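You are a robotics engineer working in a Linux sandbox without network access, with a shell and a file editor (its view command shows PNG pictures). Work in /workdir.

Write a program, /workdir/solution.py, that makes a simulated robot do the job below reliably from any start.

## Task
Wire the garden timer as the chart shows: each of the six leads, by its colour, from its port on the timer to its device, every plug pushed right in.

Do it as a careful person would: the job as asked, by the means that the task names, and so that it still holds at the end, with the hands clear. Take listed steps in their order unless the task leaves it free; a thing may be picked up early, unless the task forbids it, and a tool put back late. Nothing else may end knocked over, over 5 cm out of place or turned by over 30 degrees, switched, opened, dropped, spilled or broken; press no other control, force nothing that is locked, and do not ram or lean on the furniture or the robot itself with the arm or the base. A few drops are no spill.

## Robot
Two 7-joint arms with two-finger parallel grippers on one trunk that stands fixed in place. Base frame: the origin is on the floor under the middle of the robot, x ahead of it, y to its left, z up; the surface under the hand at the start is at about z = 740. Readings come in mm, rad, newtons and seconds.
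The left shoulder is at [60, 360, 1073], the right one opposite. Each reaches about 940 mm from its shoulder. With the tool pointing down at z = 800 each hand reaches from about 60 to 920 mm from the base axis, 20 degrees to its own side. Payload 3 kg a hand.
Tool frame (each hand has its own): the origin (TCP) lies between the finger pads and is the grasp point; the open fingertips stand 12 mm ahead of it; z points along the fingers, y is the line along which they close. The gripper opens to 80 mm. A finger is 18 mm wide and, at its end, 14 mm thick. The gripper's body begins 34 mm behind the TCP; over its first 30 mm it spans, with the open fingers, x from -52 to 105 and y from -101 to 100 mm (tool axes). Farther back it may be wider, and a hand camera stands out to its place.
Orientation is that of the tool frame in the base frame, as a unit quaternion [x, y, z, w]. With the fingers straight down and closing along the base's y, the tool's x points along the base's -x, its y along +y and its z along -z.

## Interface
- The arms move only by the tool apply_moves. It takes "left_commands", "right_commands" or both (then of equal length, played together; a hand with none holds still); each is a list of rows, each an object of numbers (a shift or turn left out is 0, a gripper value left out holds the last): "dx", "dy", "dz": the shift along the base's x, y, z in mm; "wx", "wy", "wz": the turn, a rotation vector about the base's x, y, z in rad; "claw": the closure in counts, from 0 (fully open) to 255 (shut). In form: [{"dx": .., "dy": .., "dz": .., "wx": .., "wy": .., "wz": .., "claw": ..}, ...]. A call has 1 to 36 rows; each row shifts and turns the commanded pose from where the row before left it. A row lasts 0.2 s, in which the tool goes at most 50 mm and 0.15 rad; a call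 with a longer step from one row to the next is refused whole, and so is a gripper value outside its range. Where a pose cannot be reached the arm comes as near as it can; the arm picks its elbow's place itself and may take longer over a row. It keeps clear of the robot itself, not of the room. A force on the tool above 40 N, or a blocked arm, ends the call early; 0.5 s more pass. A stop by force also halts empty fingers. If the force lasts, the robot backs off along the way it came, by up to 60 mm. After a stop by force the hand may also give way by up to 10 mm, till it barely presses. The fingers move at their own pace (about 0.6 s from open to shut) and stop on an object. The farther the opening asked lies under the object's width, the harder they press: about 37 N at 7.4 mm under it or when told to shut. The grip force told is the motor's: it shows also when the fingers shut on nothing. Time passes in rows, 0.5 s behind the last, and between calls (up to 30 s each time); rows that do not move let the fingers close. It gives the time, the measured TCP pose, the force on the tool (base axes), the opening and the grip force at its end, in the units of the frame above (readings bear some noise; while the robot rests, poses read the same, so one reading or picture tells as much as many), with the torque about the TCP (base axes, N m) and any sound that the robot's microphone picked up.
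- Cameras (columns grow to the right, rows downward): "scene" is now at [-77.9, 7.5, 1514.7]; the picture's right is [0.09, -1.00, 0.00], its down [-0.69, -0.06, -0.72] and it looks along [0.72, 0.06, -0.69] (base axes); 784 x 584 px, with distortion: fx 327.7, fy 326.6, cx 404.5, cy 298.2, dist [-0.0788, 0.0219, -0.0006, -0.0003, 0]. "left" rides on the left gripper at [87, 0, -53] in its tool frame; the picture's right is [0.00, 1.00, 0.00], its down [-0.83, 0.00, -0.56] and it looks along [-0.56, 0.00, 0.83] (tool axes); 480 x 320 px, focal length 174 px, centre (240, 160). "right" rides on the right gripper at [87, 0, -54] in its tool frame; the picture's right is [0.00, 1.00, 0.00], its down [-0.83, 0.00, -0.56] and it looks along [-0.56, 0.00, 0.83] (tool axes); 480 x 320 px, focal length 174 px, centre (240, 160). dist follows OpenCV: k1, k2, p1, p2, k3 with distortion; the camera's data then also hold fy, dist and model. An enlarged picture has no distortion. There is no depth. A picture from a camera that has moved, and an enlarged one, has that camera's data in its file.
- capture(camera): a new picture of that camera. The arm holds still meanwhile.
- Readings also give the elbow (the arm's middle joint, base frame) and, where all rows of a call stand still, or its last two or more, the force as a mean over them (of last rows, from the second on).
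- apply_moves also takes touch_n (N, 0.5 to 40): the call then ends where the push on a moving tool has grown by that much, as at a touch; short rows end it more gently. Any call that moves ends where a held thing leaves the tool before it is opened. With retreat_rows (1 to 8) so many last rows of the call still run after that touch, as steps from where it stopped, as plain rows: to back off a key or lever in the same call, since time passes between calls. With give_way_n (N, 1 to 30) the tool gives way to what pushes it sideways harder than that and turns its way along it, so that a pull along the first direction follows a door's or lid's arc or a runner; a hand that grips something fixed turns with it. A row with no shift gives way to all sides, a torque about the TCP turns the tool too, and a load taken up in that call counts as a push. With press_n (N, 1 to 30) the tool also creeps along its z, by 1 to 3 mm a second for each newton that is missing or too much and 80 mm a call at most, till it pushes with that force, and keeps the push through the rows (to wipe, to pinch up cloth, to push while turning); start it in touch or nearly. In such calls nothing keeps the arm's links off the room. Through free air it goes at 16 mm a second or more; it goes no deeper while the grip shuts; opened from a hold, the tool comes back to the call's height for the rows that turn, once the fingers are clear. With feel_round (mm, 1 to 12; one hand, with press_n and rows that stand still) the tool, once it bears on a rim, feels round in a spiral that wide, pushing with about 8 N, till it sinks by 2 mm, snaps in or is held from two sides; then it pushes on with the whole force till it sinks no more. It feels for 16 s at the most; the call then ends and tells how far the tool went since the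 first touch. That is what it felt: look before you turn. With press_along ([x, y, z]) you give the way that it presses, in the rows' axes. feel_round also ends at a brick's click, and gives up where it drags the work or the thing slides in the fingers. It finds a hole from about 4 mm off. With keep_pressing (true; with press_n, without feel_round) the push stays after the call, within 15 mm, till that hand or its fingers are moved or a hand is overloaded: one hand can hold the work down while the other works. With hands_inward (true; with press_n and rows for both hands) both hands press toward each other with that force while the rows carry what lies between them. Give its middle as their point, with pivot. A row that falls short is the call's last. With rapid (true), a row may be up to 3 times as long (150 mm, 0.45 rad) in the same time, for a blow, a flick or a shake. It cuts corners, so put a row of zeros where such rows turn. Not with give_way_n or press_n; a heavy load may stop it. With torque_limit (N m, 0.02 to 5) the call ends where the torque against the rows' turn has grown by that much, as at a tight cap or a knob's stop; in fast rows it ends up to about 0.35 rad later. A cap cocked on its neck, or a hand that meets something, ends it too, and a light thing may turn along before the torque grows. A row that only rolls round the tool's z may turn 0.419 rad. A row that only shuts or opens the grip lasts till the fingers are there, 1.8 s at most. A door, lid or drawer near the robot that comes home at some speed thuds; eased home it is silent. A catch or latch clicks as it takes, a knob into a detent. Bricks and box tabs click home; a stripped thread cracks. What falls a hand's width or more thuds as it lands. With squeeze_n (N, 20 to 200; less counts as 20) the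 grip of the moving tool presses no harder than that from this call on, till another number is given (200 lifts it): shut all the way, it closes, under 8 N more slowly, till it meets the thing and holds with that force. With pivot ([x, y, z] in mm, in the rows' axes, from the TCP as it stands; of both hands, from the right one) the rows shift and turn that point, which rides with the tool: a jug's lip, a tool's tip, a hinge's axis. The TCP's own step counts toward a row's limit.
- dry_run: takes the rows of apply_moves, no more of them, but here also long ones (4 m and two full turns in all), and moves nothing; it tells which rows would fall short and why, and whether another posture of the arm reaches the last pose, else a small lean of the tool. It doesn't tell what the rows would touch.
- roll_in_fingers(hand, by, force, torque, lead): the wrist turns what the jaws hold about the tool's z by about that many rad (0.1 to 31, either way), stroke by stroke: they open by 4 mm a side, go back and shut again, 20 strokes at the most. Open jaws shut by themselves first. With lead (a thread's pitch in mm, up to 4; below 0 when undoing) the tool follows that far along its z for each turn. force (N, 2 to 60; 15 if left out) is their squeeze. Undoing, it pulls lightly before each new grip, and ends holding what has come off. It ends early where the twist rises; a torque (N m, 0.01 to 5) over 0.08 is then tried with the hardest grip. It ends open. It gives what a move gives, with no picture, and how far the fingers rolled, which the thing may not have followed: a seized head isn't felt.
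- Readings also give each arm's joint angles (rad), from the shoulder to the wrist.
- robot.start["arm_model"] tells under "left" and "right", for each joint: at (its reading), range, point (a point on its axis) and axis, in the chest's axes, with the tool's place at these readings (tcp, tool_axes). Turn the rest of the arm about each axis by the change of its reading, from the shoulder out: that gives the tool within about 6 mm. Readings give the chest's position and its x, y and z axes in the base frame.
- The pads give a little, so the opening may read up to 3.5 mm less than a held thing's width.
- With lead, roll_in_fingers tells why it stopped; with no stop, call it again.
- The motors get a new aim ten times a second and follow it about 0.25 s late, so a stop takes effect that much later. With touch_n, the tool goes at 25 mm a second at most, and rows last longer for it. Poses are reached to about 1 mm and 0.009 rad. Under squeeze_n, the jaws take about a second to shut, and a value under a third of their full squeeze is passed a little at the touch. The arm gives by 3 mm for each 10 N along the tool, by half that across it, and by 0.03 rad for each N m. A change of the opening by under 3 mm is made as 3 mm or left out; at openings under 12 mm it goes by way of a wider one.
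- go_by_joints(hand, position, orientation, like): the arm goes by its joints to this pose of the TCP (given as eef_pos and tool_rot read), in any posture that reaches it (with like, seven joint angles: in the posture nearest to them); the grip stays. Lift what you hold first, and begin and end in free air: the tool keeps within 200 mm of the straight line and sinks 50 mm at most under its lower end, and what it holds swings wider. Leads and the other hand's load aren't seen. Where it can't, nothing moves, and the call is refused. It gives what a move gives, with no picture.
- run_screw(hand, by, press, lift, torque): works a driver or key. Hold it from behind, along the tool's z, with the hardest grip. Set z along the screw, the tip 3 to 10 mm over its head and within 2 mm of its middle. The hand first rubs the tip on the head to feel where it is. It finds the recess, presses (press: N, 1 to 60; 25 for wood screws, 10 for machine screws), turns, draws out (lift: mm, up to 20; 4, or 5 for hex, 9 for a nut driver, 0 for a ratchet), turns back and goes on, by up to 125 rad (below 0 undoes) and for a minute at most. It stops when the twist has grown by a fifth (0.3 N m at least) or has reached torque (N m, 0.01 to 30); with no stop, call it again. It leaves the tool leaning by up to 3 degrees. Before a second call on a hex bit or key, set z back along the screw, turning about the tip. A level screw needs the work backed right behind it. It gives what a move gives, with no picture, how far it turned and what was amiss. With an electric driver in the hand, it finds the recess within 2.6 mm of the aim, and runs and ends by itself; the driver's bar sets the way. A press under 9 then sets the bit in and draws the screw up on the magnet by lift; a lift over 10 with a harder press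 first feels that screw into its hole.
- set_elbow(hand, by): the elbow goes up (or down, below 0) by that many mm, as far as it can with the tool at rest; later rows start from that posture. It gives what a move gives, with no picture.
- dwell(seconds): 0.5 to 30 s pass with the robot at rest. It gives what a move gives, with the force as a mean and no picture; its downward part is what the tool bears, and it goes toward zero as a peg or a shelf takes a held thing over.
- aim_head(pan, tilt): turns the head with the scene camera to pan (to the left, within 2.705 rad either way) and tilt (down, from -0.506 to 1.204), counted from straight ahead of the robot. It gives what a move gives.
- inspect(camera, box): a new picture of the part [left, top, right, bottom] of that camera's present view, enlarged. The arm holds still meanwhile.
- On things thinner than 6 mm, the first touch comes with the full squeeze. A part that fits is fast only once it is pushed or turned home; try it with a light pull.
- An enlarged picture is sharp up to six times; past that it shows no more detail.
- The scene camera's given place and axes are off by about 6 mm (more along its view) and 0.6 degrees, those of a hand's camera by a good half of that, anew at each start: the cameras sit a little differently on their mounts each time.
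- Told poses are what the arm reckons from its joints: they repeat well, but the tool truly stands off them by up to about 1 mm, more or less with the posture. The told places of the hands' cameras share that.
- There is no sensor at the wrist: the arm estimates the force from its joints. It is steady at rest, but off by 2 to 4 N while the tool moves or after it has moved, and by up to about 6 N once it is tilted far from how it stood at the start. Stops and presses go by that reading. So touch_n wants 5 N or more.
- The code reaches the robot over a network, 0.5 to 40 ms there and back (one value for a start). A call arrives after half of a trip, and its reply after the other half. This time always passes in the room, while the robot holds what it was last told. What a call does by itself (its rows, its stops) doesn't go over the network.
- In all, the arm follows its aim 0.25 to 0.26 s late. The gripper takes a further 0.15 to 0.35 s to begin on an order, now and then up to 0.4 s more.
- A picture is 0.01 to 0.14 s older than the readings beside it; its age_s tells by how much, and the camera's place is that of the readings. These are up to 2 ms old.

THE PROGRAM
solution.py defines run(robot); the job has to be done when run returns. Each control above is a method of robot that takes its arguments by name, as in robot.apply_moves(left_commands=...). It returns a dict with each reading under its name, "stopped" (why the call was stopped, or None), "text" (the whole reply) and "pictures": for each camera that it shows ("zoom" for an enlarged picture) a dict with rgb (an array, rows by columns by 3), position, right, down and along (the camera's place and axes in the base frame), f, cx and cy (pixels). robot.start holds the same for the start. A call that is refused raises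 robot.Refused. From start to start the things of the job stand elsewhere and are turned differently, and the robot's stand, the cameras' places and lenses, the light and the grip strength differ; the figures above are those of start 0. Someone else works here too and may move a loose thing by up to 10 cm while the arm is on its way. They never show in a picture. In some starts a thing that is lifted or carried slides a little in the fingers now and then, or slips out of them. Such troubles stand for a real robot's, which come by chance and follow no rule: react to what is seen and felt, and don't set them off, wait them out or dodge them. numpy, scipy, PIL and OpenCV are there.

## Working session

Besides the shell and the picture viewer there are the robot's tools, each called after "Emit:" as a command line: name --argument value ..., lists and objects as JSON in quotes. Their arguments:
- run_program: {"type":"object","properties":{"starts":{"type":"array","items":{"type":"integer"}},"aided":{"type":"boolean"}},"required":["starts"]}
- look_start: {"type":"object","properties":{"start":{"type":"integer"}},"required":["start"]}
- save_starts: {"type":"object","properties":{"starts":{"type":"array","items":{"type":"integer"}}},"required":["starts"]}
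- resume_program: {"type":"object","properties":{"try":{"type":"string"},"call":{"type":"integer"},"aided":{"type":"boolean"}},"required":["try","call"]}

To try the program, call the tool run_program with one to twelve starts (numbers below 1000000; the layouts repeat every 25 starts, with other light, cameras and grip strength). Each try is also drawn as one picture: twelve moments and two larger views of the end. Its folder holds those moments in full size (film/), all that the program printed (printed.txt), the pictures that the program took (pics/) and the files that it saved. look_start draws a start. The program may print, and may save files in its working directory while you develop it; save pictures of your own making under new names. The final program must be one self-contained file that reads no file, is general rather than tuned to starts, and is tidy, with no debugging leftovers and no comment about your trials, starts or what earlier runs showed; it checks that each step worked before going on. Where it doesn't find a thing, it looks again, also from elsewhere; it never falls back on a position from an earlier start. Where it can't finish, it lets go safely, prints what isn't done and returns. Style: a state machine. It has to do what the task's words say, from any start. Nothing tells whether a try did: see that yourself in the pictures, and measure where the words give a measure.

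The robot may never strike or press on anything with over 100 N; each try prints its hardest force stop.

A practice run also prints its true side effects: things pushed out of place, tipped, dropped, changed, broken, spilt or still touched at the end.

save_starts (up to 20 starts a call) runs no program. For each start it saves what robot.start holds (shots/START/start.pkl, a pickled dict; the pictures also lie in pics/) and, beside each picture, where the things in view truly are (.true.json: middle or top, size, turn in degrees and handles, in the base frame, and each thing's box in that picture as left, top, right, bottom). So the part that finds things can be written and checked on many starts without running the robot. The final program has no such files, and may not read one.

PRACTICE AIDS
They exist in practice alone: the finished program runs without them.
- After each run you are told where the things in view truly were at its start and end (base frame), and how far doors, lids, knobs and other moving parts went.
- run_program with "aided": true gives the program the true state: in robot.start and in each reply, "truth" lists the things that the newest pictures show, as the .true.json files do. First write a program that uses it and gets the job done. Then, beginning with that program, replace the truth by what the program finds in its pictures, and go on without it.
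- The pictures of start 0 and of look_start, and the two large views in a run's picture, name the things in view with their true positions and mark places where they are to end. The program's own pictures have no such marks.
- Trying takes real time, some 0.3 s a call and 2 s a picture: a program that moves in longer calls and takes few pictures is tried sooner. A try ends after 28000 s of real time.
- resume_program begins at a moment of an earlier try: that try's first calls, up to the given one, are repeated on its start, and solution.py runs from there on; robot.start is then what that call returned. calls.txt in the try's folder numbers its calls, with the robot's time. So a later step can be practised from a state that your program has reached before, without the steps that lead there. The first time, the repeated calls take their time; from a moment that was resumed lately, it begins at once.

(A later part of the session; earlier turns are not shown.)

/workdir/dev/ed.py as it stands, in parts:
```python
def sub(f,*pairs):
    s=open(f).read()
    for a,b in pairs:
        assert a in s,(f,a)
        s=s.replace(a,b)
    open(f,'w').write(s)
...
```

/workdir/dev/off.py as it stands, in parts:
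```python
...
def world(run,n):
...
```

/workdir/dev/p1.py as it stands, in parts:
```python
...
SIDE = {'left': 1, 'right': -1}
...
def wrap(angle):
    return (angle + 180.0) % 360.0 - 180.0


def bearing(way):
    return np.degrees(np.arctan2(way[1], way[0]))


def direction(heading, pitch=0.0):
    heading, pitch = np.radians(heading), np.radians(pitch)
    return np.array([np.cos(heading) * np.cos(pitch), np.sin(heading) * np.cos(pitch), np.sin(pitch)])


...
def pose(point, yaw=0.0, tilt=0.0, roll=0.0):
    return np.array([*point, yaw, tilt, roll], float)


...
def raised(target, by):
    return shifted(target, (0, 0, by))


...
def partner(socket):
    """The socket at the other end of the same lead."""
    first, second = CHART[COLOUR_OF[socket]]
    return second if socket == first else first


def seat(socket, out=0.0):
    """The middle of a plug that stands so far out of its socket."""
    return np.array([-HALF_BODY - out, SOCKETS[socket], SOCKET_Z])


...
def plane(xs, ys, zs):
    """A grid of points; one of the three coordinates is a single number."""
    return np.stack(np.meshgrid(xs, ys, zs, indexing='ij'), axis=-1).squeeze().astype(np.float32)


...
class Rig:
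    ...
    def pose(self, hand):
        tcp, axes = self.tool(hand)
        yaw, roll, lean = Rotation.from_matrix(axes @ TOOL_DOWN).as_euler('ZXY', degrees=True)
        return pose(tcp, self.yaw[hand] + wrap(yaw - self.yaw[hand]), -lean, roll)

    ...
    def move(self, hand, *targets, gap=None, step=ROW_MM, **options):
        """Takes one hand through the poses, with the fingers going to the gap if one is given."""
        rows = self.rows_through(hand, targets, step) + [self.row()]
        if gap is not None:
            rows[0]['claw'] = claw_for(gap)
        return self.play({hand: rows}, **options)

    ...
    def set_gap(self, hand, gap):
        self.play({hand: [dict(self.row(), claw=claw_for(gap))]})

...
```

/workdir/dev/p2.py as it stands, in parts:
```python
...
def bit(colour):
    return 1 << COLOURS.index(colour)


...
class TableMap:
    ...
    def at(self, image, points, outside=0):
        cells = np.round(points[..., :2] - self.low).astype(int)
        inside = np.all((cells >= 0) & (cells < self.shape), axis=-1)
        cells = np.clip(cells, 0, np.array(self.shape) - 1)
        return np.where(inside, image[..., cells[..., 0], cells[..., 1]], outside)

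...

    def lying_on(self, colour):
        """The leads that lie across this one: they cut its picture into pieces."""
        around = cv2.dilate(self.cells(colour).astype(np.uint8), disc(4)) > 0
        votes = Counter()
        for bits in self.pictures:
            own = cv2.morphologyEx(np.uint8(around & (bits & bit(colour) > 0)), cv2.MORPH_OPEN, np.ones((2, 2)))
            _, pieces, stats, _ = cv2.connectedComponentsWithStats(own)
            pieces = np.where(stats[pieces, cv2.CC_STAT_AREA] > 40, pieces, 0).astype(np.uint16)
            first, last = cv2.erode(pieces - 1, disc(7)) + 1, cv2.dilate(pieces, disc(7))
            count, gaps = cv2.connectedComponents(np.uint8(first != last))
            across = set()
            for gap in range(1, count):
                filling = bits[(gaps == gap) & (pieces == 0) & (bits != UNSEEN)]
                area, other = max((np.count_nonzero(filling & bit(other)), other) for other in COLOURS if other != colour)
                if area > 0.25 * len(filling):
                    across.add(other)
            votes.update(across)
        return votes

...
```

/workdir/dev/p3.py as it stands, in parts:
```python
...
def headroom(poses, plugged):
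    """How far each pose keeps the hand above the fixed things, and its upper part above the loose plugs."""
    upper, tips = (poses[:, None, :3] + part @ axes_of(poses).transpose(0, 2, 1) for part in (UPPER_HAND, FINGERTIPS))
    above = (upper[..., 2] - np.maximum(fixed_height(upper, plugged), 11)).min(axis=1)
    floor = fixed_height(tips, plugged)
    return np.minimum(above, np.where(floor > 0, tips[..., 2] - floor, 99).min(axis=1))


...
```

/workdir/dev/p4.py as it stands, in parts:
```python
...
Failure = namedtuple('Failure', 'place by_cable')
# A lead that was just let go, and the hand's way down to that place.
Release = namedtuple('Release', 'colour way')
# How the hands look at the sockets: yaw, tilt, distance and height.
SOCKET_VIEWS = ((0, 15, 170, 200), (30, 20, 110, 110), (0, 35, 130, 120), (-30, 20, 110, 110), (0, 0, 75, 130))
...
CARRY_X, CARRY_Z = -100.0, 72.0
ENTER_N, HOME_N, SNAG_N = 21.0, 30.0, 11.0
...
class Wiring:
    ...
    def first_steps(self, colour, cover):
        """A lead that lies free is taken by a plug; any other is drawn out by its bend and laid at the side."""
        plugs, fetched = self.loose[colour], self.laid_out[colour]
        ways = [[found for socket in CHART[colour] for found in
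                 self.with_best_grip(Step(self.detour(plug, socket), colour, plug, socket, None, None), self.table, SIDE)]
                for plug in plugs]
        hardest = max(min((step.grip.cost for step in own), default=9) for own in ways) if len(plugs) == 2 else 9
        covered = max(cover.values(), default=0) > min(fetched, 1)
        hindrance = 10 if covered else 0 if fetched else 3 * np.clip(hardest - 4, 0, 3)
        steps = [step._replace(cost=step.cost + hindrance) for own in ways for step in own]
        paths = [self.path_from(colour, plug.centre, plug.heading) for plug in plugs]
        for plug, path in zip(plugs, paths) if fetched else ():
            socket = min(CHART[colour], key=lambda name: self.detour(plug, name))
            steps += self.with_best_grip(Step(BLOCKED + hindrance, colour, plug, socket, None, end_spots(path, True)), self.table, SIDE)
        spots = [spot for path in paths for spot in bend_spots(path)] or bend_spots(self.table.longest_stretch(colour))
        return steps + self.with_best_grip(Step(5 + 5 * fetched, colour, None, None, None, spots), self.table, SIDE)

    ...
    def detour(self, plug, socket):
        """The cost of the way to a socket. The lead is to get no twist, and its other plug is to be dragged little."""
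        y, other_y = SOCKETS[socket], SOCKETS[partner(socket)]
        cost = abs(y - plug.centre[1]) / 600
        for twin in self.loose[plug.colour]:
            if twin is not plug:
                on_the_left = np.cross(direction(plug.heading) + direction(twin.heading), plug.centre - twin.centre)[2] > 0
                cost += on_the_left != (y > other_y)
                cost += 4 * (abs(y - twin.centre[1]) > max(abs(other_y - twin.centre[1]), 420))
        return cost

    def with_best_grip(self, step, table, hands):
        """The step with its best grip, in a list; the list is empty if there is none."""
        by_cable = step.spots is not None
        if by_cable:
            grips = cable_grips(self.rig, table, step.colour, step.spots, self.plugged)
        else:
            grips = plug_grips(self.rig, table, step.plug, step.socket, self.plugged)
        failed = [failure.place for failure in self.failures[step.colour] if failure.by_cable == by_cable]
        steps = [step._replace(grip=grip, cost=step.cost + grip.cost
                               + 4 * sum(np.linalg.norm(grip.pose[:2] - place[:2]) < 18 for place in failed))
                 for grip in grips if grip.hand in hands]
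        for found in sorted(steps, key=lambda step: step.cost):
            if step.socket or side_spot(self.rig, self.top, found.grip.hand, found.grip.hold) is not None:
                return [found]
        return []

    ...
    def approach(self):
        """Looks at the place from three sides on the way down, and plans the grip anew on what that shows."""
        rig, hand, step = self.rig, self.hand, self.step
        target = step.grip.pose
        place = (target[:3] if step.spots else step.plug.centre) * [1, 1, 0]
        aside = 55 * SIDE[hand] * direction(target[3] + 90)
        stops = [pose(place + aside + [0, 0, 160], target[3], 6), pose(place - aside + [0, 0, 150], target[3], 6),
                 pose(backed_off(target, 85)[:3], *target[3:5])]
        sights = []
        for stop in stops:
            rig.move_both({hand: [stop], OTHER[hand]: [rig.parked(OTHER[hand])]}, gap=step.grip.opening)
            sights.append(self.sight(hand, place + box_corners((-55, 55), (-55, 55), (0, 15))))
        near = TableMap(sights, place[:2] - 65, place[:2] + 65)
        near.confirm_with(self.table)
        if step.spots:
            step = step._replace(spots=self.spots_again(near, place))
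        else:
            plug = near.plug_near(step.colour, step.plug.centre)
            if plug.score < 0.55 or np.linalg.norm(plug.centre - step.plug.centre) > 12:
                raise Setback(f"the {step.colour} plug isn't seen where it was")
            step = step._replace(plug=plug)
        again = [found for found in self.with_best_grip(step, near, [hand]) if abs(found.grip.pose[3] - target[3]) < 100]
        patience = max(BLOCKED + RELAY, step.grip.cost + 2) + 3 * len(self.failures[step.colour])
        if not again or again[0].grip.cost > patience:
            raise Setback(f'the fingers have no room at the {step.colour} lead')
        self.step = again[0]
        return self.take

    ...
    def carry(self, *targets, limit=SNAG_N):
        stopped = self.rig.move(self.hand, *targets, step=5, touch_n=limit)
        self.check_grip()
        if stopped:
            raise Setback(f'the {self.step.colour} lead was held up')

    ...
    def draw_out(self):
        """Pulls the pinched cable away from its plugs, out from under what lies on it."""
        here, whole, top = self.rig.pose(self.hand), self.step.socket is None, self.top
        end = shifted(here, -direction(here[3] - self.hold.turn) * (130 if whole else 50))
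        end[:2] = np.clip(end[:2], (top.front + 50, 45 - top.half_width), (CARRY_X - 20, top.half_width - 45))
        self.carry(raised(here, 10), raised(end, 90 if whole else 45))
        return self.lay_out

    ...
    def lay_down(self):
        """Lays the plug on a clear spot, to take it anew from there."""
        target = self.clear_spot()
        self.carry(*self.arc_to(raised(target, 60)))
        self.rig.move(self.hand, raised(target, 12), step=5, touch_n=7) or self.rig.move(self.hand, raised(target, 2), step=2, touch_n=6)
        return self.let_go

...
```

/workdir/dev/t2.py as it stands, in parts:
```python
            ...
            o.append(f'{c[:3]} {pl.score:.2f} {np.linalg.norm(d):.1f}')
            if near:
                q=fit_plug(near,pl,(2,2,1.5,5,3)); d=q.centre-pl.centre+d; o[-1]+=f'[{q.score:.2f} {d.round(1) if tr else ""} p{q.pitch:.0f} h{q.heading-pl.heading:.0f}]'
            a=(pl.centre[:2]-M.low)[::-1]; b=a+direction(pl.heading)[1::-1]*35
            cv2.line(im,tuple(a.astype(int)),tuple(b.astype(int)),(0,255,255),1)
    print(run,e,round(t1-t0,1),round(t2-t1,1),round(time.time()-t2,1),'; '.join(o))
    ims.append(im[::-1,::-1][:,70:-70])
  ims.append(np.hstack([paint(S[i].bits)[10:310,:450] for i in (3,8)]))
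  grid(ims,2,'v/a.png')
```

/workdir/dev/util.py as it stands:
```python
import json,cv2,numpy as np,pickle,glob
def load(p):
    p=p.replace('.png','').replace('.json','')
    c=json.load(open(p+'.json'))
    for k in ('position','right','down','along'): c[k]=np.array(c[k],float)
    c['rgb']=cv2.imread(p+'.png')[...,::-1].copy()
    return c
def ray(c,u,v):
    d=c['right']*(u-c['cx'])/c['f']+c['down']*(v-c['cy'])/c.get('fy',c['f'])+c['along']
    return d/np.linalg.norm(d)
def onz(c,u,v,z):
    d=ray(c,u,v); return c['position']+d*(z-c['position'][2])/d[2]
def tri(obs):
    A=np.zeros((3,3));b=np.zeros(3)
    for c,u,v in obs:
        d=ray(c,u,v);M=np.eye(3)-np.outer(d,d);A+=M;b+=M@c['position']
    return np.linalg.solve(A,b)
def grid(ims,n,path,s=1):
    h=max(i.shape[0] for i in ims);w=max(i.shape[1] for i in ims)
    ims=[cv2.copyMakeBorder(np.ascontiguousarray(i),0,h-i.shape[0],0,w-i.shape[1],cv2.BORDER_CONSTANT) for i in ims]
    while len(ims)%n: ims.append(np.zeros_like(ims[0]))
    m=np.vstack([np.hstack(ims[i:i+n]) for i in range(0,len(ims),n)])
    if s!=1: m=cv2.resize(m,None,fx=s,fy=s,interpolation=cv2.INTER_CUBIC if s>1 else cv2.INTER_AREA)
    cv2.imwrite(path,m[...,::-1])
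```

```bash
cd /workdir/dev && sed -n 421,900p p4.py
```

```text
    def aim(self):
        """Sets the pin before the hole; after a miss it feels for the hole."""
        rig, hand, socket = self.rig, self.hand, self.step.socket
        roll = seating_roll(rig, hand, self.hold, socket, self.plugged)
        if roll is None:
            return self.lay_down
        before = holding(self.hold, seat(socket, self.face + 4), roll=roll)
        if not self.pushes:
            self.carry(shifted(before, (-14, 0, 18)), shifted(before, (-6, 0, 0)))
        rig.move(hand, before, step=3)
        if self.pushes:
            along = [float(part) for part in rig.frame.axes[:, 0]]
            rig.play({hand: [rig.row()] * 10}, press_n=20, press_along=along, feel_round=4 if self.pushes == 1 else 7)
        return self.insert

    def press(self, force, last_x, sure_x):
        """Pushes toward the board up to this force, and eases off; gives how far the hand got, and its push.
        Short of sure_x the hand also rocks under the load, which frees a pin that is canted in its hole."""
        rig, hand, rocked = self.rig, self.hand, False
        for _ in range(10):
            x, push = rig.pose(hand)[0], -rig.force(hand)[0]
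            if x > last_x or push > force and (rocked or x > sure_x):
                break
            if push > force:
                rocked = True
                rig.play({hand: [rig.row(step) for step in ROCKING] + [rig.row()]})
            else:
                rig.shift(hand, [np.clip((force + 3 - push) / STIFFNESS, 1, 7), 0, 0], step=2, rest=2)
        rig.shift(hand, rig.force(hand) * [0.85, 0.4, 0.4] / STIFFNESS, step=3, rest=1)
        return x, push

    def insert(self):
        """Pushes the pin into the hole, and feels and sees whether it went in."""
        rig, hand, socket = self.rig, self.hand, self.step.socket
        self.pushes += 1
        home_x = holding(self.hold, seat(socket))[0]
        x, push = self.press(ENTER_N, home_x + 5, home_x)
        self.check_grip()
        out = home_x - x
        sight = self.sight(hand, seat(socket) + box_corners((-45, 25), (-25, 25), (0,)))
        score, seen_out = seen_in_socket([sight], self.step.colour, SOCKETS[socket])
        felt_in = push > 12 and out < self.face - 3.5
        if seen_out < (7 if felt_in else 2.5) if score > 0.7 else felt_in:
            rig.set_gap(hand, 18)
            self.hold = None
            rig.move(hand, at_tail(socket, *rig.pose(hand)[4:]), step=8)
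            return self.press_home
        self.face = out
        self.carry(shifted(rig.pose(hand), (-12 if out > 0 else out - 22, 0, 0)), limit=HOME_N + 5)
        if out > 0 and self.pushes < 3:
            return self.aim
        print(f"The {self.step.colour} plug doesn't go into {socket}; it is taken anew.")
        self.note_failure()
        self.carry(holding(self.hold, [CARRY_X, SOCKETS[socket], CARRY_Z - 6]))
        return self.lay_down

    def reach_tail(self):
        """Lowers the fingers behind a plug that stands out of its socket."""
        rig, hand, grip = self.rig, self.hand, self.step.grip
        rig.move_both({hand: [backed_off(grip.pose, 70)], OTHER[hand]: [rig.parked(OTHER[hand])]}, gap=grip.opening)
        if rig.move(hand, grip.pose, step=4, touch_n=8):
            raise Setback(f'the fingers met something beside {self.step.socket}')
        return self.press_home

    def press_home(self):
        """Shuts the fingers behind the plug's body, where they can't slip, and pushes it right in."""
        rig, hand, socket = self.rig, self.hand, self.step.socket
        self.plugged[socket] = np.inf
        self.pressed.pop(socket, None)
        rig.set_gap(hand, 0)
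        if not 3.5 < rig.gap(hand) < 11.6:
            raise Setback(f'the fingers stand {rig.gap(hand):.1f} mm apart behind {socket}')
        if self.press(HOME_N, at_tail(socket, *rig.pose(hand)[4:])[0] + 16, np.inf)[1] < HOME_N - 6:
            raise Setback(f'the fingers slip on the plug in {socket}')
        self.pressed[socket], self.tries[self.step.colour] = [], 0
        self.failures[self.step.colour].clear()
        return self.let_go

    # ------------------------------------------------------------ setbacks and the end

    def note_failure(self):
        self.failures[self.step.colour].append(Failure(self.step.grip.pose[:3], self.step.spots is not None))

    def recover(self):
        """Sets down what the hand holds, and goes back to looking."""
        if self.top is None:
            if not self.head_aims:
                return self.finish
            self.rig.aim_head(*self.head_aims.pop(0))
            return self.find_board
        if self.step is None:
            return self.survey
        self.note_failure()
        self.wary = True
        self.set_down()
        if self.pushes:
            self.plugged[self.step.socket] = np.inf
        return self.let_go

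    def set_down(self):
        if self.hold is not None:
            rig, hand, self.hold = self.rig, self.hand, None
            rig.move(hand, shifted(rig.pose(hand), (min(0, CARRY_X - rig.pose(hand)[0]), 0, 0)), step=4, touch_n=7)
            way = [raised(rig.pose(hand), -drop) for drop in np.arange(0, max(1, rig.pose(hand)[2] - 16), 4)]
            clear = np.cumprod(headroom(np.array(way), self.plugged) > 2).sum()
            rig.move(hand, way[max(0, clear - 1)], step=4, touch_n=7)

    def slip_free(self):
        """A cable may have caught on a finger: lays it down once more, and draws the fingers away from it."""
        rig, hand, way = self.rig, self.hand, self.released.way
        self.released, self.wary = None, True
        rig.move(hand, *way, gap=14, step=5, touch_n=SNAG_N)
        rig.set_gap(hand, 80)
        rig.move(hand, raised(rig.pose(hand), 60), step=5, touch_n=SNAG_N)
        return self.survey

    def give_up(self):
        if self.step is not None:
            self.set_down()
            self.let_go()
        return self.finish

    def finish(self):
        rig = self.rig
        rig.move_both({hand: [raised(rig.pose(hand), max(0, 130 - rig.pose(hand)[2])), rig.parked(hand)] for hand in SIDE})


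def run(robot):
    Wiring(robot).run()
```

```bash
cd /workdir/dev && sed -n 270,315p p2.py; cat hook.py mk.sh brief.sh; cat t12.py t9.py ed.py
```

```text
        return votes

    def plugs(self, colour, plugged):
        """The plugs of one colour that aren't in a socket, the clearest first."""
        seats = [seat(socket) for socket in CHART[colour] if socket in plugged]
        seeds = []
        for level, layer in zip(self.LEVELS[1:9], self.layers[1:9]):
            bulk = cv2.GaussianBlur((layer & bit(colour) > 0).astype(np.float32), (0, 0), 5)
            peaks = (bulk > 0.58) & (bulk == cv2.dilate(bulk, disc(6)))
            seeds += [(bulk[tuple(cell)] - level / 150, np.append(self.low + cell, level)) for cell in np.argwhere(peaks)]
        places = []
        for _, point in sorted(seeds, key=lambda seed: -seed[0]):
            if len(places) < 8 and all(np.linalg.norm(point - place) > 16 for place in places):
                places.append(point)
        found = []
        for plug in sorted((self.plug_near(colour, place) for place in places), key=lambda plug: -plug.score):
            seated = any(np.linalg.norm(plug.centre - place) < 22 for place in seats)
            if plug.score > 0.5 and not seated and not any(overlap(plug, other) for other in found):
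                flat = plug._replace(centre=np.append(plug.centre[:2], RADIUS), pitch=0.0)
                found.append(flat if plug.centre[2] < 8.5 else plug)
        return found[:2 - len(seats)]

    def plug_near(self, colour, point):
        sights = [sight for sight in self.sights if sight.view.sample(point[None, None])[1].all()]
        poses = np.array([[*point + along * direction(heading), heading, 0]
                          for heading in range(0, 360, 10) for along in range(-12, 13, 4)])
        best = poses[outline_scores(sights, colour, poses, 3.0).argmax()]
        return fit_plug(sights, Plug(colour, best[:3], best[3], 0.0, 0.0), (3, 2.5, 2, 7, 3 if point[2] < 12 else 10))

    def trace(self, colour, start, heading):
        """Follows a cable from a point on; gives x, y and heading at every 5 mm of it."""
        own = cv2.GaussianBlur(self.cells(colour).astype(np.float32), (0, 0), 1.5)
        crossed = np.any(self.solid, axis=0) & ~self.cells(colour)
        gain = own + 0.3 * crossed - 0.4
        turns = np.arange(-24.0, 25.0, 6.0)
        paths, merits = np.array([[[*start[:2], heading]]]), np.zeros(1)
        best, best_merit = paths[0], 0.0
        for _ in range(int(CABLE_LENGTH / 5) - 2):
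            headings = (paths[:, -1, 2:] + turns).ravel()
            ends = np.repeat(paths[:, -1, :2], len(turns), axis=0) + 5 * direction(headings, 0 * headings).T[:, :2]
            merits = (merits[:, None] - (turns / 45) ** 2).ravel() + self.at(gain, ends, -0.4)
            order = np.argsort(-merits)
            _, distinct = np.unique(np.round(np.column_stack([ends / 2, headings / 10])[order]), axis=0, return_index=True)
            kept = order[np.sort(distinct)[:80]]
            steps = np.column_stack([ends, headings])[kept]
            paths, merits = np.concatenate([paths[kept // len(turns)], steps[:, None]], axis=1), merits[kept]


# ======== DEV HOOK
import time, pickle, sys
_PAL=np.array([[0,200,0],[255,230,0],[255,0,0],[0,80,255],[255,255,255],[0,0,0]])
def _paint(T):
    im=np.full(T.shape+(3,),120,np.uint8)
    for lv,layer in zip(T.LEVELS,T.solid):
        for i in range(6): im[(layer>>i)&1>0]=_PAL[i] if lv<12 else (_PAL[i]*0.55+np.array([110,50,110])).astype(np.uint8)
    return im
def _f(x): return np.round(np.array(x,float),1).tolist()
_LOG=open('log.txt','w')
def _log(*a):
    print(*a,file=_LOG); _LOG.flush()
def _spy(name,fmt):
    f=globals()[name]
    def g(*a,**k):
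        r=f(*a,**k); _log('     ',name,fmt(r,*a)); return r
    globals()[name]=g
_seen=seen_in_socket
_SEEN=[]
def seen_in_socket(s,c,y):
    r=_seen(s,c,y); _SEEN.append(f'{c[:3]}{y}:{r[0]:.2f}/{r[1]:.1f}'); return r
_TM=TableMap.__init__
_MAPS=[]
def _tm(self,*a):
    _TM(self,*a); _MAPS[:]=[self]
TableMap.__init__=_tm
_NCALL=[0]
class _Count:
    def __init__(s,r): s.r=r; s.start=r.start; s.Refused=r.Refused; s.truth=None
    def __getattr__(s,n):
        f=getattr(s.r,n)
        def g(**k):
            _NCALL[0]+=1
            r=f(**k)
            if r.get('truth'): s.truth=r['truth']
            if r.get('stopped') and n=='apply_moves': _log('      stopped:',r['stopped'][:90]) if 'as much as' not in r['stopped'] else None
            if 'feel_round' in k: _log('      feel:',[l for l in r['text'].split('\n') if l.split(':')[0] not in r])
            return r
        return g
_DEV={}
_play=Rig.play
def _pl(self,rows,**k):
    r=_play(self,rows,**k)
    if len(rows)==1 and len(list(rows.values())[0])==len(ROCKING)+1 and not k and abs(list(rows.values())[0][0]['dz']-1.5)<1e-6: _SEEN.append('W')
    return r
Rig.play=_pl
_shift=Rig.shift
def _sh(self,hand,by,*a,**k):
    w=_DEV['w']
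    if w.hold is None: _SEEN.append(f"({at_tail(w.step.socket,*self.pose(hand)[4:])[0]+5-self.pose(hand)[0]:.1f},{-self.force(hand)[0]:.0f})")
    else: _SEEN.append(f"({seat(w.step.socket)[0]-(self.tool(hand)[0]+self.tool(hand)[1]@w.hold.offset)[0]:.1f},{-self.force(hand)[0]:.0f})")
    return _shift(self,hand,by,*a,**k)
Rig.shift=_sh
def _wrap(name):
    f=getattr(Wiring,name)
    def g(self):
        t0=time.time(); c0=_NCALL[0]; err=None; nxt=None; _SEEN.clear(); rig=self.rig
        if name=='survey':
            pickle.dump(dict(call=c0,frame=(rig.frame.origin,rig.frame.yaw),fix=rig.fix,mount=rig.mount,top=tuple(self.top),more=dict(laid_out=Counter(self.laid_out),tries=Counter(self.tries),pressed={k:list(v) for k,v in self.pressed.items()},last_colour=self.last_colour),plugged=dict(self.plugged),failures={c:[tuple(x) for x in v] for c,v in self.failures.items()},rounds=self.rounds,yaw=dict(rig.yaw),lens=rig.lens if self.rounds==0 else None),open(f'state{self.rounds+1:02d}.pkl','wb'))
        prior=self.hold
        try: nxt=f(self)
        except Exception as e: err=e
        h=self.hand; x=''
        st=self.step
        if name=='calibrate': x=f'{_f(rig.frame.origin)} {rig.frame.yaw:.2f} top {self.top}'
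        if name=='survey' and not err:
            x=f'R{self.rounds} in {len(self.plugged)} '+' '.join(_SEEN)+' | '+' '.join(f'{c[:3]}({p.centre[0]:.0f},{p.centre[1]:.0f},{p.centre[2]:.0f} h{p.heading:.0f} {p.score:.2f})' for c in self.loose for p in self.loose[c])
            im=_paint(self.table)
            for c in self.loose:
                for p in self.loose[c]:
                    a=(p.centre[:2]-self.table.low)[::-1]; b=a+direction(p.heading)[1::-1]*35
                    cv2.line(im,tuple(a.astype(int)),tuple(b.astype(int)),(0,255,255),1)
            cv2.imwrite(f'map{self.rounds:02d}.png',im[::-1,::-1,::-1])
            S=self.table.sights
            cv2.imwrite(f'top{self.rounds:02d}.jpg',_mosaic(S[:3])[...,::-1])
            if _DEV.get('keep',1): pickle.dump([(s.view.picture,'scene' if i<3 else 'left' if i<6 else 'right',None if i<3 else (*rig.tool('left' if i<6 else 'right'),80)) for i,s in enumerate(S)],open(f'survey{self.rounds:02d}.pkl','wb'))
        if name in('choose','approach') and st and st.grip:
            x=f'{st.colour}->{st.socket} {h} cost {st.cost:.1f}/{st.grip.cost:.1f} {"BEND" if st.socket is None else "CABLE" if st.spots else "direct" if st.grip.direct else "RELAY"} {_f(st.grip.pose)}'+(f' plug {_f(st.plug.centre)} h{st.plug.heading:.0f} p{st.plug.pitch:.0f} s{st.plug.score:.2f}' if st.plug else '')
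        if name=='choose': x+=' cover '+' '.join(f'{c[:3]}<'+','.join(f'{o[:3]}{n}' for o,n in v.items()) for c in self.loose for v in [self.table.lying_on(c)] if v)
        if name=='approach' and _MAPS and _MAPS[0] is not self.table:
            m=_MAPS[0]
            cv2.imwrite(f'near{self.rounds:02d}.jpg',np.hstack([s.view.rgb for s in m.sights]+[cv2.resize(_paint(m)[::-1,::-1],(320,320),interpolation=cv2.INTER_NEAREST)])[...,::-1])
        if name in('take','lift','bring','insert','aim','press_home','lay_down','lay_out','draw_out','reach_tail','haul_in','slip_free'):
            x=f'{_f(rig.pose(h))} gap {rig.gap(h)} F {_f(rig.force(h))} '+' '.join(_SEEN)
        if name=='measure': x=f'prior {_f(prior.offset)} {prior.lean:.0f} now {_f(self.hold.offset)} {self.hold.lean:.0f} s{_DEV.get("score",0):.2f}'
        if name in('insert',) and rig.robot.truth and st:
            tr=rig.robot.truth; tr=tr['things'] if isinstance(tr,dict) else tr
            tcp,ax=rig.tool(h)
            c=[rig.frame.from_base(np.array(t['centre'])) for t in tr if t['name']==st.colour+' plug']
            if c:
                c=min(c,key=lambda p:np.linalg.norm(p-tcp)); x+=f' TRUE {_f((c-tcp)@ax)} at {_f(c-seat(st.socket))}'
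        if name in('insert',): cv2.imwrite(f'{name}{self.rounds:02d}_{self.pushes}.jpg',_DEV['last'].view.rgb[...,::-1])
        _log(f'#{c0} t{rig.reading["t"]:.0f} {time.time()-t0:.0f}s {name}',x,f'!!! {err}' if err else '')
        if err: raise err
        if name=='survey' and self.rounds>=_DEV.get('stop',99): return None
        return nxt
    g.__name__=name
    setattr(Wiring,name,g)
def _mosaic(S):
    g=plane(np.arange(40.,-290,-1)*1,np.arange(560.,-560,-1),10); out=np.zeros(g.shape,np.uint8)
    for s in S:
        im,sh=s.view.sample(g); out[sh]=im[sh]
    return out
_sight=Wiring.sight
def _s(self,*a):
    _DEV['last']=_sight(self,*a); return _DEV['last']
Wiring.sight=_s
_fit=fit_plug
def fit_plug(*a,**k):
    r=_fit(*a,**k); _DEV['score']=r.score; return r
for _n in 'find_board calibrate survey choose approach take lift draw_out haul_in lay_out lay_down let_go bring aim insert reach_tail press_home slip_free recover finish'.split():
    if hasattr(Wiring,_n): _wrap(_n)
def run(robot):
    rb=_Count(robot)
    if _DEV.get('resume'): rb.start=dict(robot.start,pictures=pickle.load(open(f'/workdir/runs/{_DEV.get("first",_DEV["resume"][0])}/state01.pkl','rb'))['lens'])
    w=_DEV['w']=Wiring(rb)
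    if _DEV.get('resume'):
        d,n=_DEV['resume']; s=pickle.load(open(f'/workdir/runs/{d}/state{n:02d}.pkl','rb')); rig=w.rig
        rig.frame=Frame(*s['frame']); rig.fix=s['fix']; rig.mount=s['mount']; rig.yaw=s['yaw']
        rig.lens=pickle.load(open(f'/workdir/runs/{_DEV.get("first",d)}/state01.pkl','rb'))['lens']
        w.top=TableTop(*s['top']); w.__dict__.update(s['more']); w.pressed={k:v if isinstance(v,list) else [v] if np.isfinite(v) else [] for k,v in w.pressed.items()}; w.plugged=s['plugged']; w.failures={c:[Failure(*x) for x in v] for c,v in s['failures'].items()}; w.rounds=s['rounds']
        _NCALL[0]=s['call']; w.find_board=w.survey
    w.run()
    print('rounds',w.rounds,'troubles',w.setbacks,'t',w.rig.reading['t'])
#!/bin/bash
cd /workdir
cat dev/p1.py dev/p2.py dev/p3.py dev/p4.py dev/hook.py > solution.py
echo "_DEV.update($1)" >> solution.py
python -m pyflakes solution.py 2>/dev/null | head; python -c "import ast;ast.parse(open('solution.py').read())"
#!/bin/bash
# compact log: one line per round
python3 - "$@" <<'P'
import sys,re
for d in sys.argv[1:]:
    print('==',d); line=''; last={}
    for l in open(f'/workdir/runs/{d}/log.txt'):
        m=re.match(r'#(\d+) t(\d+) \d+s (\w+) (.*)',l)
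        if not m: continue
        c,t,n,x=m.groups(); err=x.split('!!!')[1] if '!!!' in x else ''
        if n=='survey':
            print(line); line=f'#{c} '+' '.join(x.split()[:3])
            odd=[]
            for s in x.split('|')[0].split()[3:]:
                if ':' in s and '/' in s:
                    k,v=s.split(':'); sc,o=map(float,v.split('/'))
                    if sc<.6 or k not in last or abs(o-last[k])>0.7: odd.append(k+':'+(f'{sc}/' if sc<.9 else '')+str(o)); last[k]=o
            line+=' '+' '.join(odd)
        elif n=='choose':
            q=re.sub(r' (plug|cover) .*','',x.split('!!!')[0]); q=re.sub(r'(\.\d)(?=[,\]])','',q).replace('cost ','').replace(', ',','); line+=' '+q.strip()
        elif n=='approach' and not err: line+=' ~'+x.split('cost ')[1].split()[0].split('/')[1]+x.split('cost ')[1].split()[1][0]
        elif n=='press_home': line+=' H'+''.join(re.findall(r'\([-\d.,]+\)',x)[-1:])
        elif n=='insert': line+=' P'+''.join(re.findall(r'\([-\d.,]+\)',x)[-1:])+(re.search(r':(\S+)',x).group(1) if re.search(r':(\S+)',x) else '')
        elif n in('lay_out','lay_down','haul_in','reach_tail','slip_free'): line+=' '+n
        if err: line+=f' !{n}:{err.strip()[:60]}'
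    print(line)
P
from off import *
import off
def near2(run,n):
    d=f'/workdir/runs/{run}/'; s=pickle.load(open(d+f'state{n:02d}.pkl','rb')); fr=Frame(*s['frame']); top=TableTop(*s['top'][:2])
    L=open(d+'log.txt').read(); L=L[L.index(f'survey R{n} '):]
    m=re.search(r'#(\d+) \S+ \S+ choose (\w+)->.*? (left|right) cost .*?\[(.*?)\]',L); c0=int(m.group(1)); hand=m.group(3); tg=np.array(eval(m.group(4)))
    ins=[int(l.split()[0]) for l in open(d+'calls.txt') if l.split()[-1]=='inspect']
    pics=sorted(glob.glob(d+'pics/*_zoom.png'),key=lambda f:int(f.split('/')[-1].split('_')[0]))
    S=[]
    for k in [i for i,c in enumerate(ins) if c>c0][:3]:
        j=json.load(open(pics[k][:-3]+'json')); p={a:np.array(b) if isinstance(b,list) else b for a,b in j.items()}; p['rgb']=cv2.imread(pics[k])[...,::-1].copy()
        v=View(p,fr,s['fix'][hand]); o,ax=s['mount'][hand]; axes=v.axes@ax.T
        S.append(Sight(v,top,(v.position-axes@o,axes,14)))
    return S,tg,m.group(2),hand
if __name__=='__main__':
  ims=[]
  for a in sys.argv[1:]:
    run,n=a.split(':'); n=int(n); w=world(run,n); S,tg,c,hand=near2(run,n)
    w.blind_rounds=0; w.choose(); show(w.step)
    N=TableMap(S,tg[:2]-65,tg[:2]+65); N.confirm_with(w.table); st=w.step
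    try:
        if st.spots: st=st._replace(spots=w.spots_again(N,tg[:3]*[1,1,0])); print('   spots',len(st.spots))
        else: st=st._replace(plug=N.plug_near(c,st.plug.centre)); print(st.plug)
        for s in w.with_best_grip(st,N,[hand]): show(s)
    except Setback as e: print(e)
    ims+=[s.view.rgb for s in S]+[np.pad(cv2.resize(paint(N)[::-1,::-1],(320,320),interpolation=0),((0,0),(0,160),(0,0)))]
  grid(ims,4,'v/a.png',0.7)
from off import *
for run,n in [a.split(':') for a in sys.argv[1:]]:
    w=world(run,int(n)); w.pressed={s:0 for s in w.plugged}; w.plugged={s:-1 for s in w.plugged}; w.blind_rounds=0; w.tries=Counter()
    print(run,n,' '.join(f'{c[:3]}({p.centre[0]:.0f},{p.centre[1]:.0f},{p.centre[2]:.0f})' for c in w.loose for p in w.loose[c]))
    print('  order',[(c,np.round(w.turn_of(c,w.table.lying_on(c))[2:]).tolist()) for c in sorted(w.loose,key=lambda c:w.turn_of(c,w.table.lying_on(c)))])
    w.choose(); show(w.step)
def sub(f,*pairs):
    s=open(f).read()
    for a,b in pairs:
        assert a in s,(f,a)
        s=s.replace(a,b)
    open(f,'w').write(s)
def between(f,a,b,new):
    s=open(f).read(); i=s.index(a); j=s.index(b,i) if b else len(s)
    open(f,'w').write(s[:i]+new+s[j:])
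```

```bash
cd /workdir && ls; ls runs | tail -30; df -h /workdir | tail -1; nproc
```

```text
dev
pics
runs
shots
solution.py
start0
011_start0
012_start0
012_start1
012_start3
013_start3
014_start1
015_start0
015_start2
015_start4
016_start0
017_start0
017_start3
017_start4
018_start3
018_start5
018_start6
018_start7
019_start5
020_start5
021_start6
022_start5
023_start5
024_start5
025_start5
026_start5
027_start5
028_start10
028_start11
028_start8
028_start9
/dev/vda        252G  7.9G   74G  10% /
2
```

```bash
cd /workdir/dev && mkdir -p old4 && cp p?.py hook.py old4/ && python3 - <<'E'
from ed import *
sub('p4.py',
('''    def with_best_grip(self, step, table, hands):
        """The step with its best grip, in a list; the list is empty if there is none."""
''','''    def with_best_grip(self, step, near=None):
        """The step with its best grip, in a list that is empty if there is none.
        A step that is planned anew on a nearer map keeps its hand and the side that it comes from."""
        table = near or self.table
'''),
('''        failed = [failure.place for failure in self.failures[step.colour] if failure.by_cable == by_cable]
        steps = [step._replace(grip=grip, cost=step.cost + grip.cost
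                               + 4 * sum(np.linalg.norm(grip.pose[:2] - place[:2]) < 18 for place in failed))
                 for grip in grips if grip.hand in hands]
''','''        if near:
            grips = [grip for grip in grips if grip.hand == self.hand and abs(grip.pose[3] - step.grip.pose[3]) < 100]
        failed = [failure.place for failure in self.failures[step.colour] if failure.by_cable == by_cable]
        steps = [step._replace(grip=grip, cost=step.cost + grip.cost
                               + 4 * sum(np.linalg.norm(grip.pose[:2] - place[:2]) < 18 for place in failed))
                 for grip in grips]
'''),
(', self.table, SIDE)',')'),
('''        again = [found for found in self.with_best_grip(step, near, [hand]) if abs(found.grip.pose[3] - target[3]) < 100]
''','''        again = self.with_best_grip(step, near)
'''),
('''        """The cost of the way to a socket. The lead is to get no twist, and its other plug is to be dragged little."""
''','''        """The cost of the way to a socket. Seen from the lead's bend, neither plug is to cross the other's cable;
        and the other plug is to be dragged little."""
'''),
('''                on_the_left = np.cross(direction(plug.heading) + direction(twin.heading), plug.centre - twin.centre)[2] > 0
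                cost += on_the_left != (y > other_y)
''','''                bend = (plug.centre + twin.centre) / 2 - 115 * (direction(plug.heading) + direction(twin.heading))
                bend[0] = min(bend[0], CARRY_X)
                own, other, own_seat, other_seat = (bearing(place - bend) for place in (
                    plug.centre, twin.centre, seat(socket), seat(partner(socket))))
                cost += (wrap(own - other) > 0) != (own_seat > other)
                cost += (own_seat > other) != (own_seat > other_seat)
'''),
('''        """Pulls the pinched cable away from its plugs, out from under what lies on it."""
''','''        """Pulls the pinched cable away from its plugs: out from under what lies on it, and over what is in its way."""
'''),
('''        self.carry(raised(here, 10), raised(end, 90 if whole else 45))
''','''        way = np.linspace(here[:3], end[:3], 30)[:, None] + plane(range(-24, 25, 2), range(-24, 25, 2), 0).reshape(-1, 3)
        rise = max(10, self.table.highest(way, self.step.colour) + 6)
        self.carry(raised(here, rise), raised(end, max(rise, 90 if whole else 45)))
'''),
('''        self.rig.move(self.hand, raised(target, 12), step=5, touch_n=7) or self.rig.move(self.hand, raised(target, 2), step=2, touch_n=6)
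''','''        if not self.rig.move(self.hand, raised(target, 12), step=5, touch_n=7):
            self.rig.move(self.hand, raised(target, 2), step=2, touch_n=6)
'''),
('''            way = [raised(rig.pose(hand), -drop) for drop in np.arange(0, max(1, rig.pose(hand)[2] - 16), 4)]
            clear = np.cumprod(headroom(np.array(way), self.plugged) > 2).sum()
            rig.move(hand, way[max(0, clear - 1)], step=4, touch_n=7)
''','''            self.sink()

    def sink(self):
        """Lowers the hand till it is just over the table, or touches something."""
        here = self.rig.pose(self.hand)
        way = [raised(here, -drop) for drop in np.arange(0, max(1, here[2] - 16), 4)]
        clear = np.cumprod(headroom(np.array(way), self.plugged) > 2).sum()
        self.rig.move(self.hand, way[max(0, clear - 1)], step=4, touch_n=7)
'''),
('''        self.released, self.wary = None, True
        rig.move(hand, *way, gap=14, step=5, touch_n=SNAG_N)
        rig.set_gap(hand, 80)
''','''        self.wary = True
        self.released = self.released._replace(tries=self.released.tries + 1) if self.released.tries < 2 else None
        if not rig.move(hand, *way, gap=14, step=5, touch_n=SNAG_N):
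            self.sink()
        rig.set_gap(hand, 80)
'''),
('''# A lead that was just let go, and the hand's way down to that place.
Release = namedtuple('Release', 'colour way')
''','''# A lead that was just let go, the hand's way down to that place, and how often the hand has gone back there.
Release = namedtuple('Release', 'colour way tries', defaults=(0,))
'''),
)
sub('p2.py',
('''    def lying_on(self, colour):
''','''    def highest(self, points, but):
        """The level of the highest lead over these points, leaving out the one of this colour."""
        others = self.at(self.solid, points.reshape(-1, 3)) & ~np.uint8(bit(but))
        return self.LEVELS[np.count_nonzero(others, axis=1) > 10].max(initial=0)

    def lying_on(self, colour):
'''))
E
sed -i 's/w.with_best_grip(st,N,\[hand\])/w.with_best_grip(st,N)/' t12.py; cat off.py | head -60; cd .. ; dev/brief.sh 028_start10 028_start9 | cut -c1-170 | head -70
```

```text
from util import *
import os,time,sys
exec(''.join(open(f'/workdir/dev/p{i}.py').read() for i in (1,2,3,4)))
PAL=np.array([[0,200,0],[255,230,0],[255,0,0],[0,80,255],[255,255,255],[0,0,0]])
def paint(T):
    im=np.full(T.shape+(3,),120,np.uint8)
    for lv,layer in zip(T.LEVELS,T.solid):
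        for i in range(6): im[(layer>>i)&1>0]=PAL[i] if lv<8 else (PAL[i]*0.55+np.array([110,50,110])).astype(np.uint8)
    return im
class FakeRig:
    def __init__(s,fr): s.frame=fr
    shoulder=Rig.shoulder
def world(run,n):
    s=pickle.load(open(f'/workdir/runs/{run}/state{n:02d}.pkl','rb')); fr=Frame(*s['frame'])
    top=TableTop(*s['top'][:2])
    S=[Sight(View(p,fr,s['fix'][c]),top,h) for p,c,h in pickle.load(open(f'/workdir/runs/{run}/survey{n:02d}.pkl','rb'))]
    w=Wiring.__new__(Wiring); w.rig=FakeRig(fr); w.top=top; w.plugged=s['plugged']; w.failures={c:[Failure(*x) for x in s['failures'][c]] if isinstance(s['failures'],dict) else [] for c in COLOURS}
    for k,v in s.get('more',dict(laid_out=Counter(),tries=Counter())).items(): setattr(w,k,v)
    w.rounds=n; w.__dict__.setdefault('last_colour',None); w.pressed={k:v if isinstance(v,list) else [v] for k,v in w.pressed.items()}
    w.table=TableMap(S,(top.front,-590),(30,590))
    w.loose={c:w.table.plugs(c,w.plugged) for c,pair in CHART.items() if not set(pair)<=set(w.plugged)}
    return w
def F(x): return np.round(np.array(x,float),1).tolist()
def show(st): print(f'  {st.colour}->{st.socket} {st.grip.hand} {st.cost:.1f}/{st.grip.cost:.1f} {"CABLE" if st.spots else "direct" if st.grip.direct else "RELAY"} {F(st.grip.pose)}')
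import glob,json,re
def near(run,n):
    """the three close-ups of round n, as sights"""
    d=f'/workdir/runs/{run}/'; s=pickle.load(open(d+f'state{n:02d}.pkl','rb')); fr=Frame(*s['frame']); top=TableTop(*s['top'][:2])
    L=open(d+'log.txt').read(); L=L[L.index(f'survey R{n} '):]
    m=re.search(r'#(\d+) \S+ \S+ approach (\w+)->.*? (left|right) cost .*?\[(.*?)\]',L); c0=int(m.group(1)); hand=m.group(3); tg=np.array(eval(m.group(4)))
    ins=[int(l.split()[0]) for l in open(d+'calls.txt') if l.split()[-1]=='inspect']
    pics=sorted(glob.glob(d+'pics/*_zoom.png'),key=lambda f:int(f.split('/')[-1].split('_')[0]))
    S=[]
    for k in [i for i,c in enumerate(ins) if c>c0][:3]:
        j=json.load(open(pics[k][:-3]+'json')); p={a:np.array(b) if isinstance(b,list) else b for a,b in j.items()}; p['rgb']=cv2.imread(pics[k])[...,::-1].copy()
        v=View(p,fr,s['fix'][hand]); off,ax=s['mount'][hand]; axes=v.axes@ax.T
        S.append(Sight(v,top,(v.position-axes@off,axes,20)))
    return S,tg,m.group(2)
def classes(s):
    im=np.full(s.view.rgb.shape,120,np.uint8)
    for i in range(6): im[((s.exact>>i)&1>0)&(s.exact!=255)]=PAL[i]
    return im
== 028_start10

#36 R1 in 0  black->24 V right 11.3/2.1 direct [-80,-67,16,106,0,-12] ~2.1d lay_down
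#62 R2 in 0  yellow->ZONE 2 left 0.7/0.7 direct [-226,91,14,-93,16,0] ~0.7d P(-1.7,23)0.97/-1.3 H(5.2,32)
#102 R3 in 1 yel54:-1.7 yellow->HEDGE left 3.0/3.0 direct [-174,128,14,-46,16,0] ~2.6d lay_down
#130 R4 in 1  yellow->HEDGE left 0.7/0.7 direct [-143,320,14,34,16,0] ~0.7d P(-1.0,24)0.99/-0.9 H(5.3,33)
#172 R5 in 2 yel325:-1.7 red->None left 8.9/3.9 BEND [-95,287,14,-38,16,0] ~5.4B !draw_out:the red lead was held up
#199 !!! an arm  !survey:an arm was held up on its way slip_free
#203 !!! an arm  !survey:an arm was held up on its way
#204 R8 in 2  blue->ZONE 4 right 0.9/0.8 direct [-168,-90,14,92,16,0] ~0.8d P(-2.0,22)0.99/-1.5 H(5.2,31)
#247 R9 in 3 blu-18:-2.4 blue->BEANS left 1.1/1.1 direct [-215,-7,14,51,16,0] ~0.7d P(-1.2,25)0.97/-0.5 H(4.3,30)
#290 R10 in 4 blu169:-2.2 red->None left 8.5/3.5 BEND [-134,386,12,19,0,0] !approach:the fingers have no room at the red lead
#311 R11 in 4 blu-18:-1.6 red->None left 8.8/3.8 BEND [-145,371,12,-98,0,0] ~3.7B lay_out
#341 R12 in 4  red->ZONE 3 left 3.0/2.2 direct [-40,501,14,-9,16,0] ~0.8d P(-2.1,23)0.98/-0.3 H(3.4,33)
#389 R13 in 5 red18:-1.6 red->ROSES left 3.8/3.8 RELAY [-115,411,14,75,16,0] ~3.3R lay_down
#420 R14 in 5  red->ROSES right 6.2/6.2 direct [-176,-35,14,43,16,0] ~7.0d P(-1.2,25)0.98/-1.0 H(5.1,35)
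#464 R15 in 6 red-247:-1.8 black->None right 7.0/2.0 BEND [-85,-327,12,-1,0,0] ~2.1B lay_out
#495 R16 in 6  black->24 V right 2.9/1.4 direct [-105,-474,14,-6,16,0] ~0.7d P(-1.1,22)0.17/2.8 H(4.3,31)
#539 R17 in 7 bla-169:-2.3 black->POWER right 0.8/0.8 direct [-51,-519,14,-63,16,0] ~0.8d P(-2.5,24)0.32/1.1 H(4.7,31)
#587 R18 in 8 yel54:-2.5 bla-90:-2.4 white->None left 6.8/1.8 BEND [-169,260,12,17,0,0] ~1.8B lay_out
#620 R19 in 8  white->RAIN left 2.6/0.8 direct [-91,460,14,30,16,0] ~0.8d P(-1.5,22)0.82/1.3 H(4.8,32)
#668 R20 in 9 yel54:-1.7 whi-54:-1.8 bla-90:-1.4 white->SENSOR left 8.5/2.5 CABLE [-152,262,12,77,0,0] ~2.4C lay_out
#698 R21 in 9  white->SENSOR right 2.7/2.7 direct [-103,108,14,26,16,0] ~1.5d lay_down
#729 R22 in 9  white->SENSOR right 0.9/0.9 direct [-117,57,14,5,16,0] ~0.9d P(-1.8,23)0.60/2.3 H(3.7,33)
#778 R23 in 10 whi-325:-1.2 green->None right 6.8/1.8 BEND [-224,-350,12,109,0,0] ~1.8B lay_out
#811 R24 in 10  green->ZONE 1 right 5.2/3.3 RELAY [-81,-457,14,-35,16,0] ~3.3R lay_down
#844 R25 in 10  green->ZONE 1 left 2.5/1.2 direct [-145,-72,14,36,16,0] ~0.8d P(-1.3,22)0.99/-0.3 H(2.9,33)
#889 R26 in 11 gre90:-2.0 green->LAWN left 1.1/1.1 direct [-161,-302,14,-80,22,0] ~1.4d P(-1.6,22)0.90/-1.4 H(3.3,33)
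#938 R27 in 12 gre247:-2.5 
== 028_start9

#36 R1 in 0  red->None left 6.7/1.7 BEND [-75,324,12,12,0,0] ~1.7B lay_out
#63 R2 in 0  red->ZONE 3 left 2.5/0.8 direct [-94,463,14,24,16,0] ~0.8d P(-0.5,21)0.99/-0.1 H(-0.6,32)
#110 R3 in 1 red18:-1.5 red->ROSES left 4.8/4.8 RELAY [-138,416,14,80,16,0] ~5.0R lay_down
#138 R4 in 1  red->ROSES right 0.9/0.9 direct [-76,110,14,-5,16,0] ~0.9d P(-1.6,24)0.99/0.4 H(0.3,32)
#183 R5 in 2 red18:-2.3 red-247:-2.4 blue->None right 7.1/2.1 BEND [-243,-349,12,45,0,0] ~2.1B lay_out
#212 R6 in 2  blue->ZONE 4 right 3.3/2.5 direct [-37,-500,14,28,16,0] ~0.8d P(-1.4,22)0.99/-1.0 H(-0.4,33)
#259 R7 in 3 blu-18:-2.2 blue->BEANS right 3.2/3.2 RELAY [-123,-400,14,-79,16,0] ~3.2R lay_down
#289 R8 in 3 red18:-1.4 blue->BEANS left 0.8/0.8 direct [-121,30,14,31,16,0] ~0.8d P(-1.8,25)0.99/1.2 H(-0.9,31)
#336 R9 in 4 blu169:-2.0 black->None right 6.8/1.8 BEND [-121,-318,12,-17,0,0] ~1.8B lay_out
#367 R10 in 4  black->24 V right 2.2/0.8 direct [-88,-456,14,-31,16,0] ~0.8d P(-2.6,24)0.18/3.4 H(-0.5,32)
#412 R11 in 5 bla-169:-2.6 black->POWER right 0.8/0.8 direct [-110,-513,14,-49,16,0] ~0.8d P(-1.7,22)0.20/-0.8 H(-0.3,30)
#459 R12 in 6 bla-90:-2.9 yellow->HEDGE left 0.9/0.7 direct [-158,216,14,-85,16,0] ~0.7d P(-1.6,25)0.99/-0.7 H(-1.2,32)
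#508 R13 in 7 yel325:-2.3 yellow->ZONE 2 left 3.2/3.2 direct [-181,152,14,-82,16,0] ~2.9d P(-0.7,23)0.99/1.3 H(-0.8,31)
#554 R14 in 8 yel54:0.55/5.5 white->None left 7.0/2.0 BEND [-186,414,12,-142,0,0] ~1.8B lay_out
#587 R15 in 8 yel54:0.55/4.3 white->RAIN left 2.8/1.8 direct [-99,547,14,-10,16,0] ~0.8d P(-1.1,23)0.87/0.6 H(-0.0,32)
#637 R16 in 9 yel54:-1.9 whi-54:-3.3 white->SENSOR left 4.5/4.5 RELAY [-80,369,16,55,0,-12] ~4.2R lay_down
#669 R17 in 9  white->SENSOR right 4.0/4.0 direct [-179,50,14,68,16,0] ~1.0d P(-1.7,24)0.99/0.2 H(0.4,31)
#717 R18 in 10 whi-325:-2.2 green->None right 6.7/1.7 BEND [-186,-297,12,153,0,0] ~1.7B lay_out
#750 R19 in 10  green->ZONE 1 right 2.7/0.8 direct [-82,-461,14,-34,16,0] ~0.8d P(-2.1,23)0.99/-1.7 H(-1.0,31)
#800 R20 in 11 gre90:-2.5 whi-54:-2.1 green->LAWN right 3.5/3.5 RELAY [-138,-313,12,-92,0,0] ~3.6R lay_down
#831 R21 in 11  green->LAWN left 0.9/0.9 direct [-175,-215,14,-67,16,0] ~0.9d P(-1.7,22)0.99/-0.0 H(-1.2,30)
#881 R22 in 12 gre247:-2.7 
```

```bash
cd /workdir/dev && sed -i 's/w.pressed={s:0 for s in w.plugged}/w.pressed={s:[-1] for s in w.plugged}/' t9.py && timeout 500 python3 t9.py 028_start10:12 028_start10:19 028_start10:24 028_start9:2 028_start9:6 028_start9:15 2>&1 | grep -v order | cut -c1-200; timeout 200 python3 t12.py 028_start10:10; python3 - <<'E'
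from off import *
w=world('028_start10',5)
way=np.linspace([-95,287,14],[-200,360,14],30)[:, None] + plane(range(-24, 25, 2), range(-24, 25, 2), 0).reshape(-1, 3)
print(w.table.highest(way,'red'))
for run,n,p,c in (('028_start9',1,[-75,324,12],'red'),('028_start9',5,[-243,-349,12],'blue'),('028_start9',9,[-121,-318,12],'black'),('028_start10',15,[-85,-327,12],'black')):
    w=world(run,n); way=np.linspace(p,np.add(p,[0,100*np.sign(p[1]),0]),30)[:, None] + plane(range(-24, 25, 2), range(-24, 25, 2), 0).reshape(-1, 3)
    print(run,n,w.table.highest(way,c))
E
```

```text
028_start10 12 gre(-120,-171,6) gre(-135,-92,6) red(-35,501,6) red(-42,495,14) whi(-109,61,6) whi(-128,-10,6) bla(-92,-92,6) bla(-45,-122,6)
  red->ZONE 3 left 5.0/2.2 direct [-40.1, 501.4, 14.0, -9.4, 16.0, 0.0]
028_start10 19 gre(-74,-243,6) gre(-135,-92,6) whi(-87,464,6) whi(-119,537,6)
  white->RAIN left 2.6/0.8 direct [-91.9, 460.9, 14.0, 30.6, 16.0, 0.0]
028_start10 24 gre(-126,-530,6) gre(-77,-461,6)
  green->ZONE 1 right 5.2/3.3 RELAY [-81.6, -457.7, 14.0, -35.2, 16.0, 0.0]
028_start9 2 gre(-130,-29,6) gre(-113,-100,6) yel(-182,146,6) yel(-158,212,6) red(-121,533,6) red(-90,466,6) blu(-213,-81,6) blu(-196,-152,6) whi(-105,230,9) whi(-115,147,9) bla(-75,-47,6) bla(-56,-11
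  red->ZONE 3 left 2.5/0.8 direct [-94.8, 463.7, 14.0, 24.2, 16.0, 0.0]
028_start9 6 gre(-129,-29,6) gre(-113,-100,6) yel(-182,146,6) yel(-158,211,6) blu(-33,-498,6) blu(-89,-513,6) whi(-116,147,9) whi(-104,230,6) bla(-56,-118,6) bla(-75,-46,6)
  blue->ZONE 4 right 5.3/2.5 direct [-37.8, -500.5, 14.0, 28.4, 16.0, 0.0]
028_start9 15 gre(-129,-29,6) gre(-113,-100,6) whi(-94,547,6) whi(-37,486,6)
  white->RAIN left 3.9/2.0 direct [-41.8, 488.2, 14.0, -21.6, 16.0, 0.0]
  red->None left 8.5/3.5 CABLE [-134.2, 386.4, 12.0, 19.5, 0.0, 0.0]
   spots 29
  red->None left 14.0/5.5 CABLE [-141.7, 379.9, 12.0, 49.5, 0.0, 0.0]
53.0
028_start9 1 0.0
028_start9 5 0.0
028_start9 9 0.0
028_start10 15 0.0
```

```bash
cd /workdir && dev/mk.sh "stop=60"
```

```text
(no output)
```

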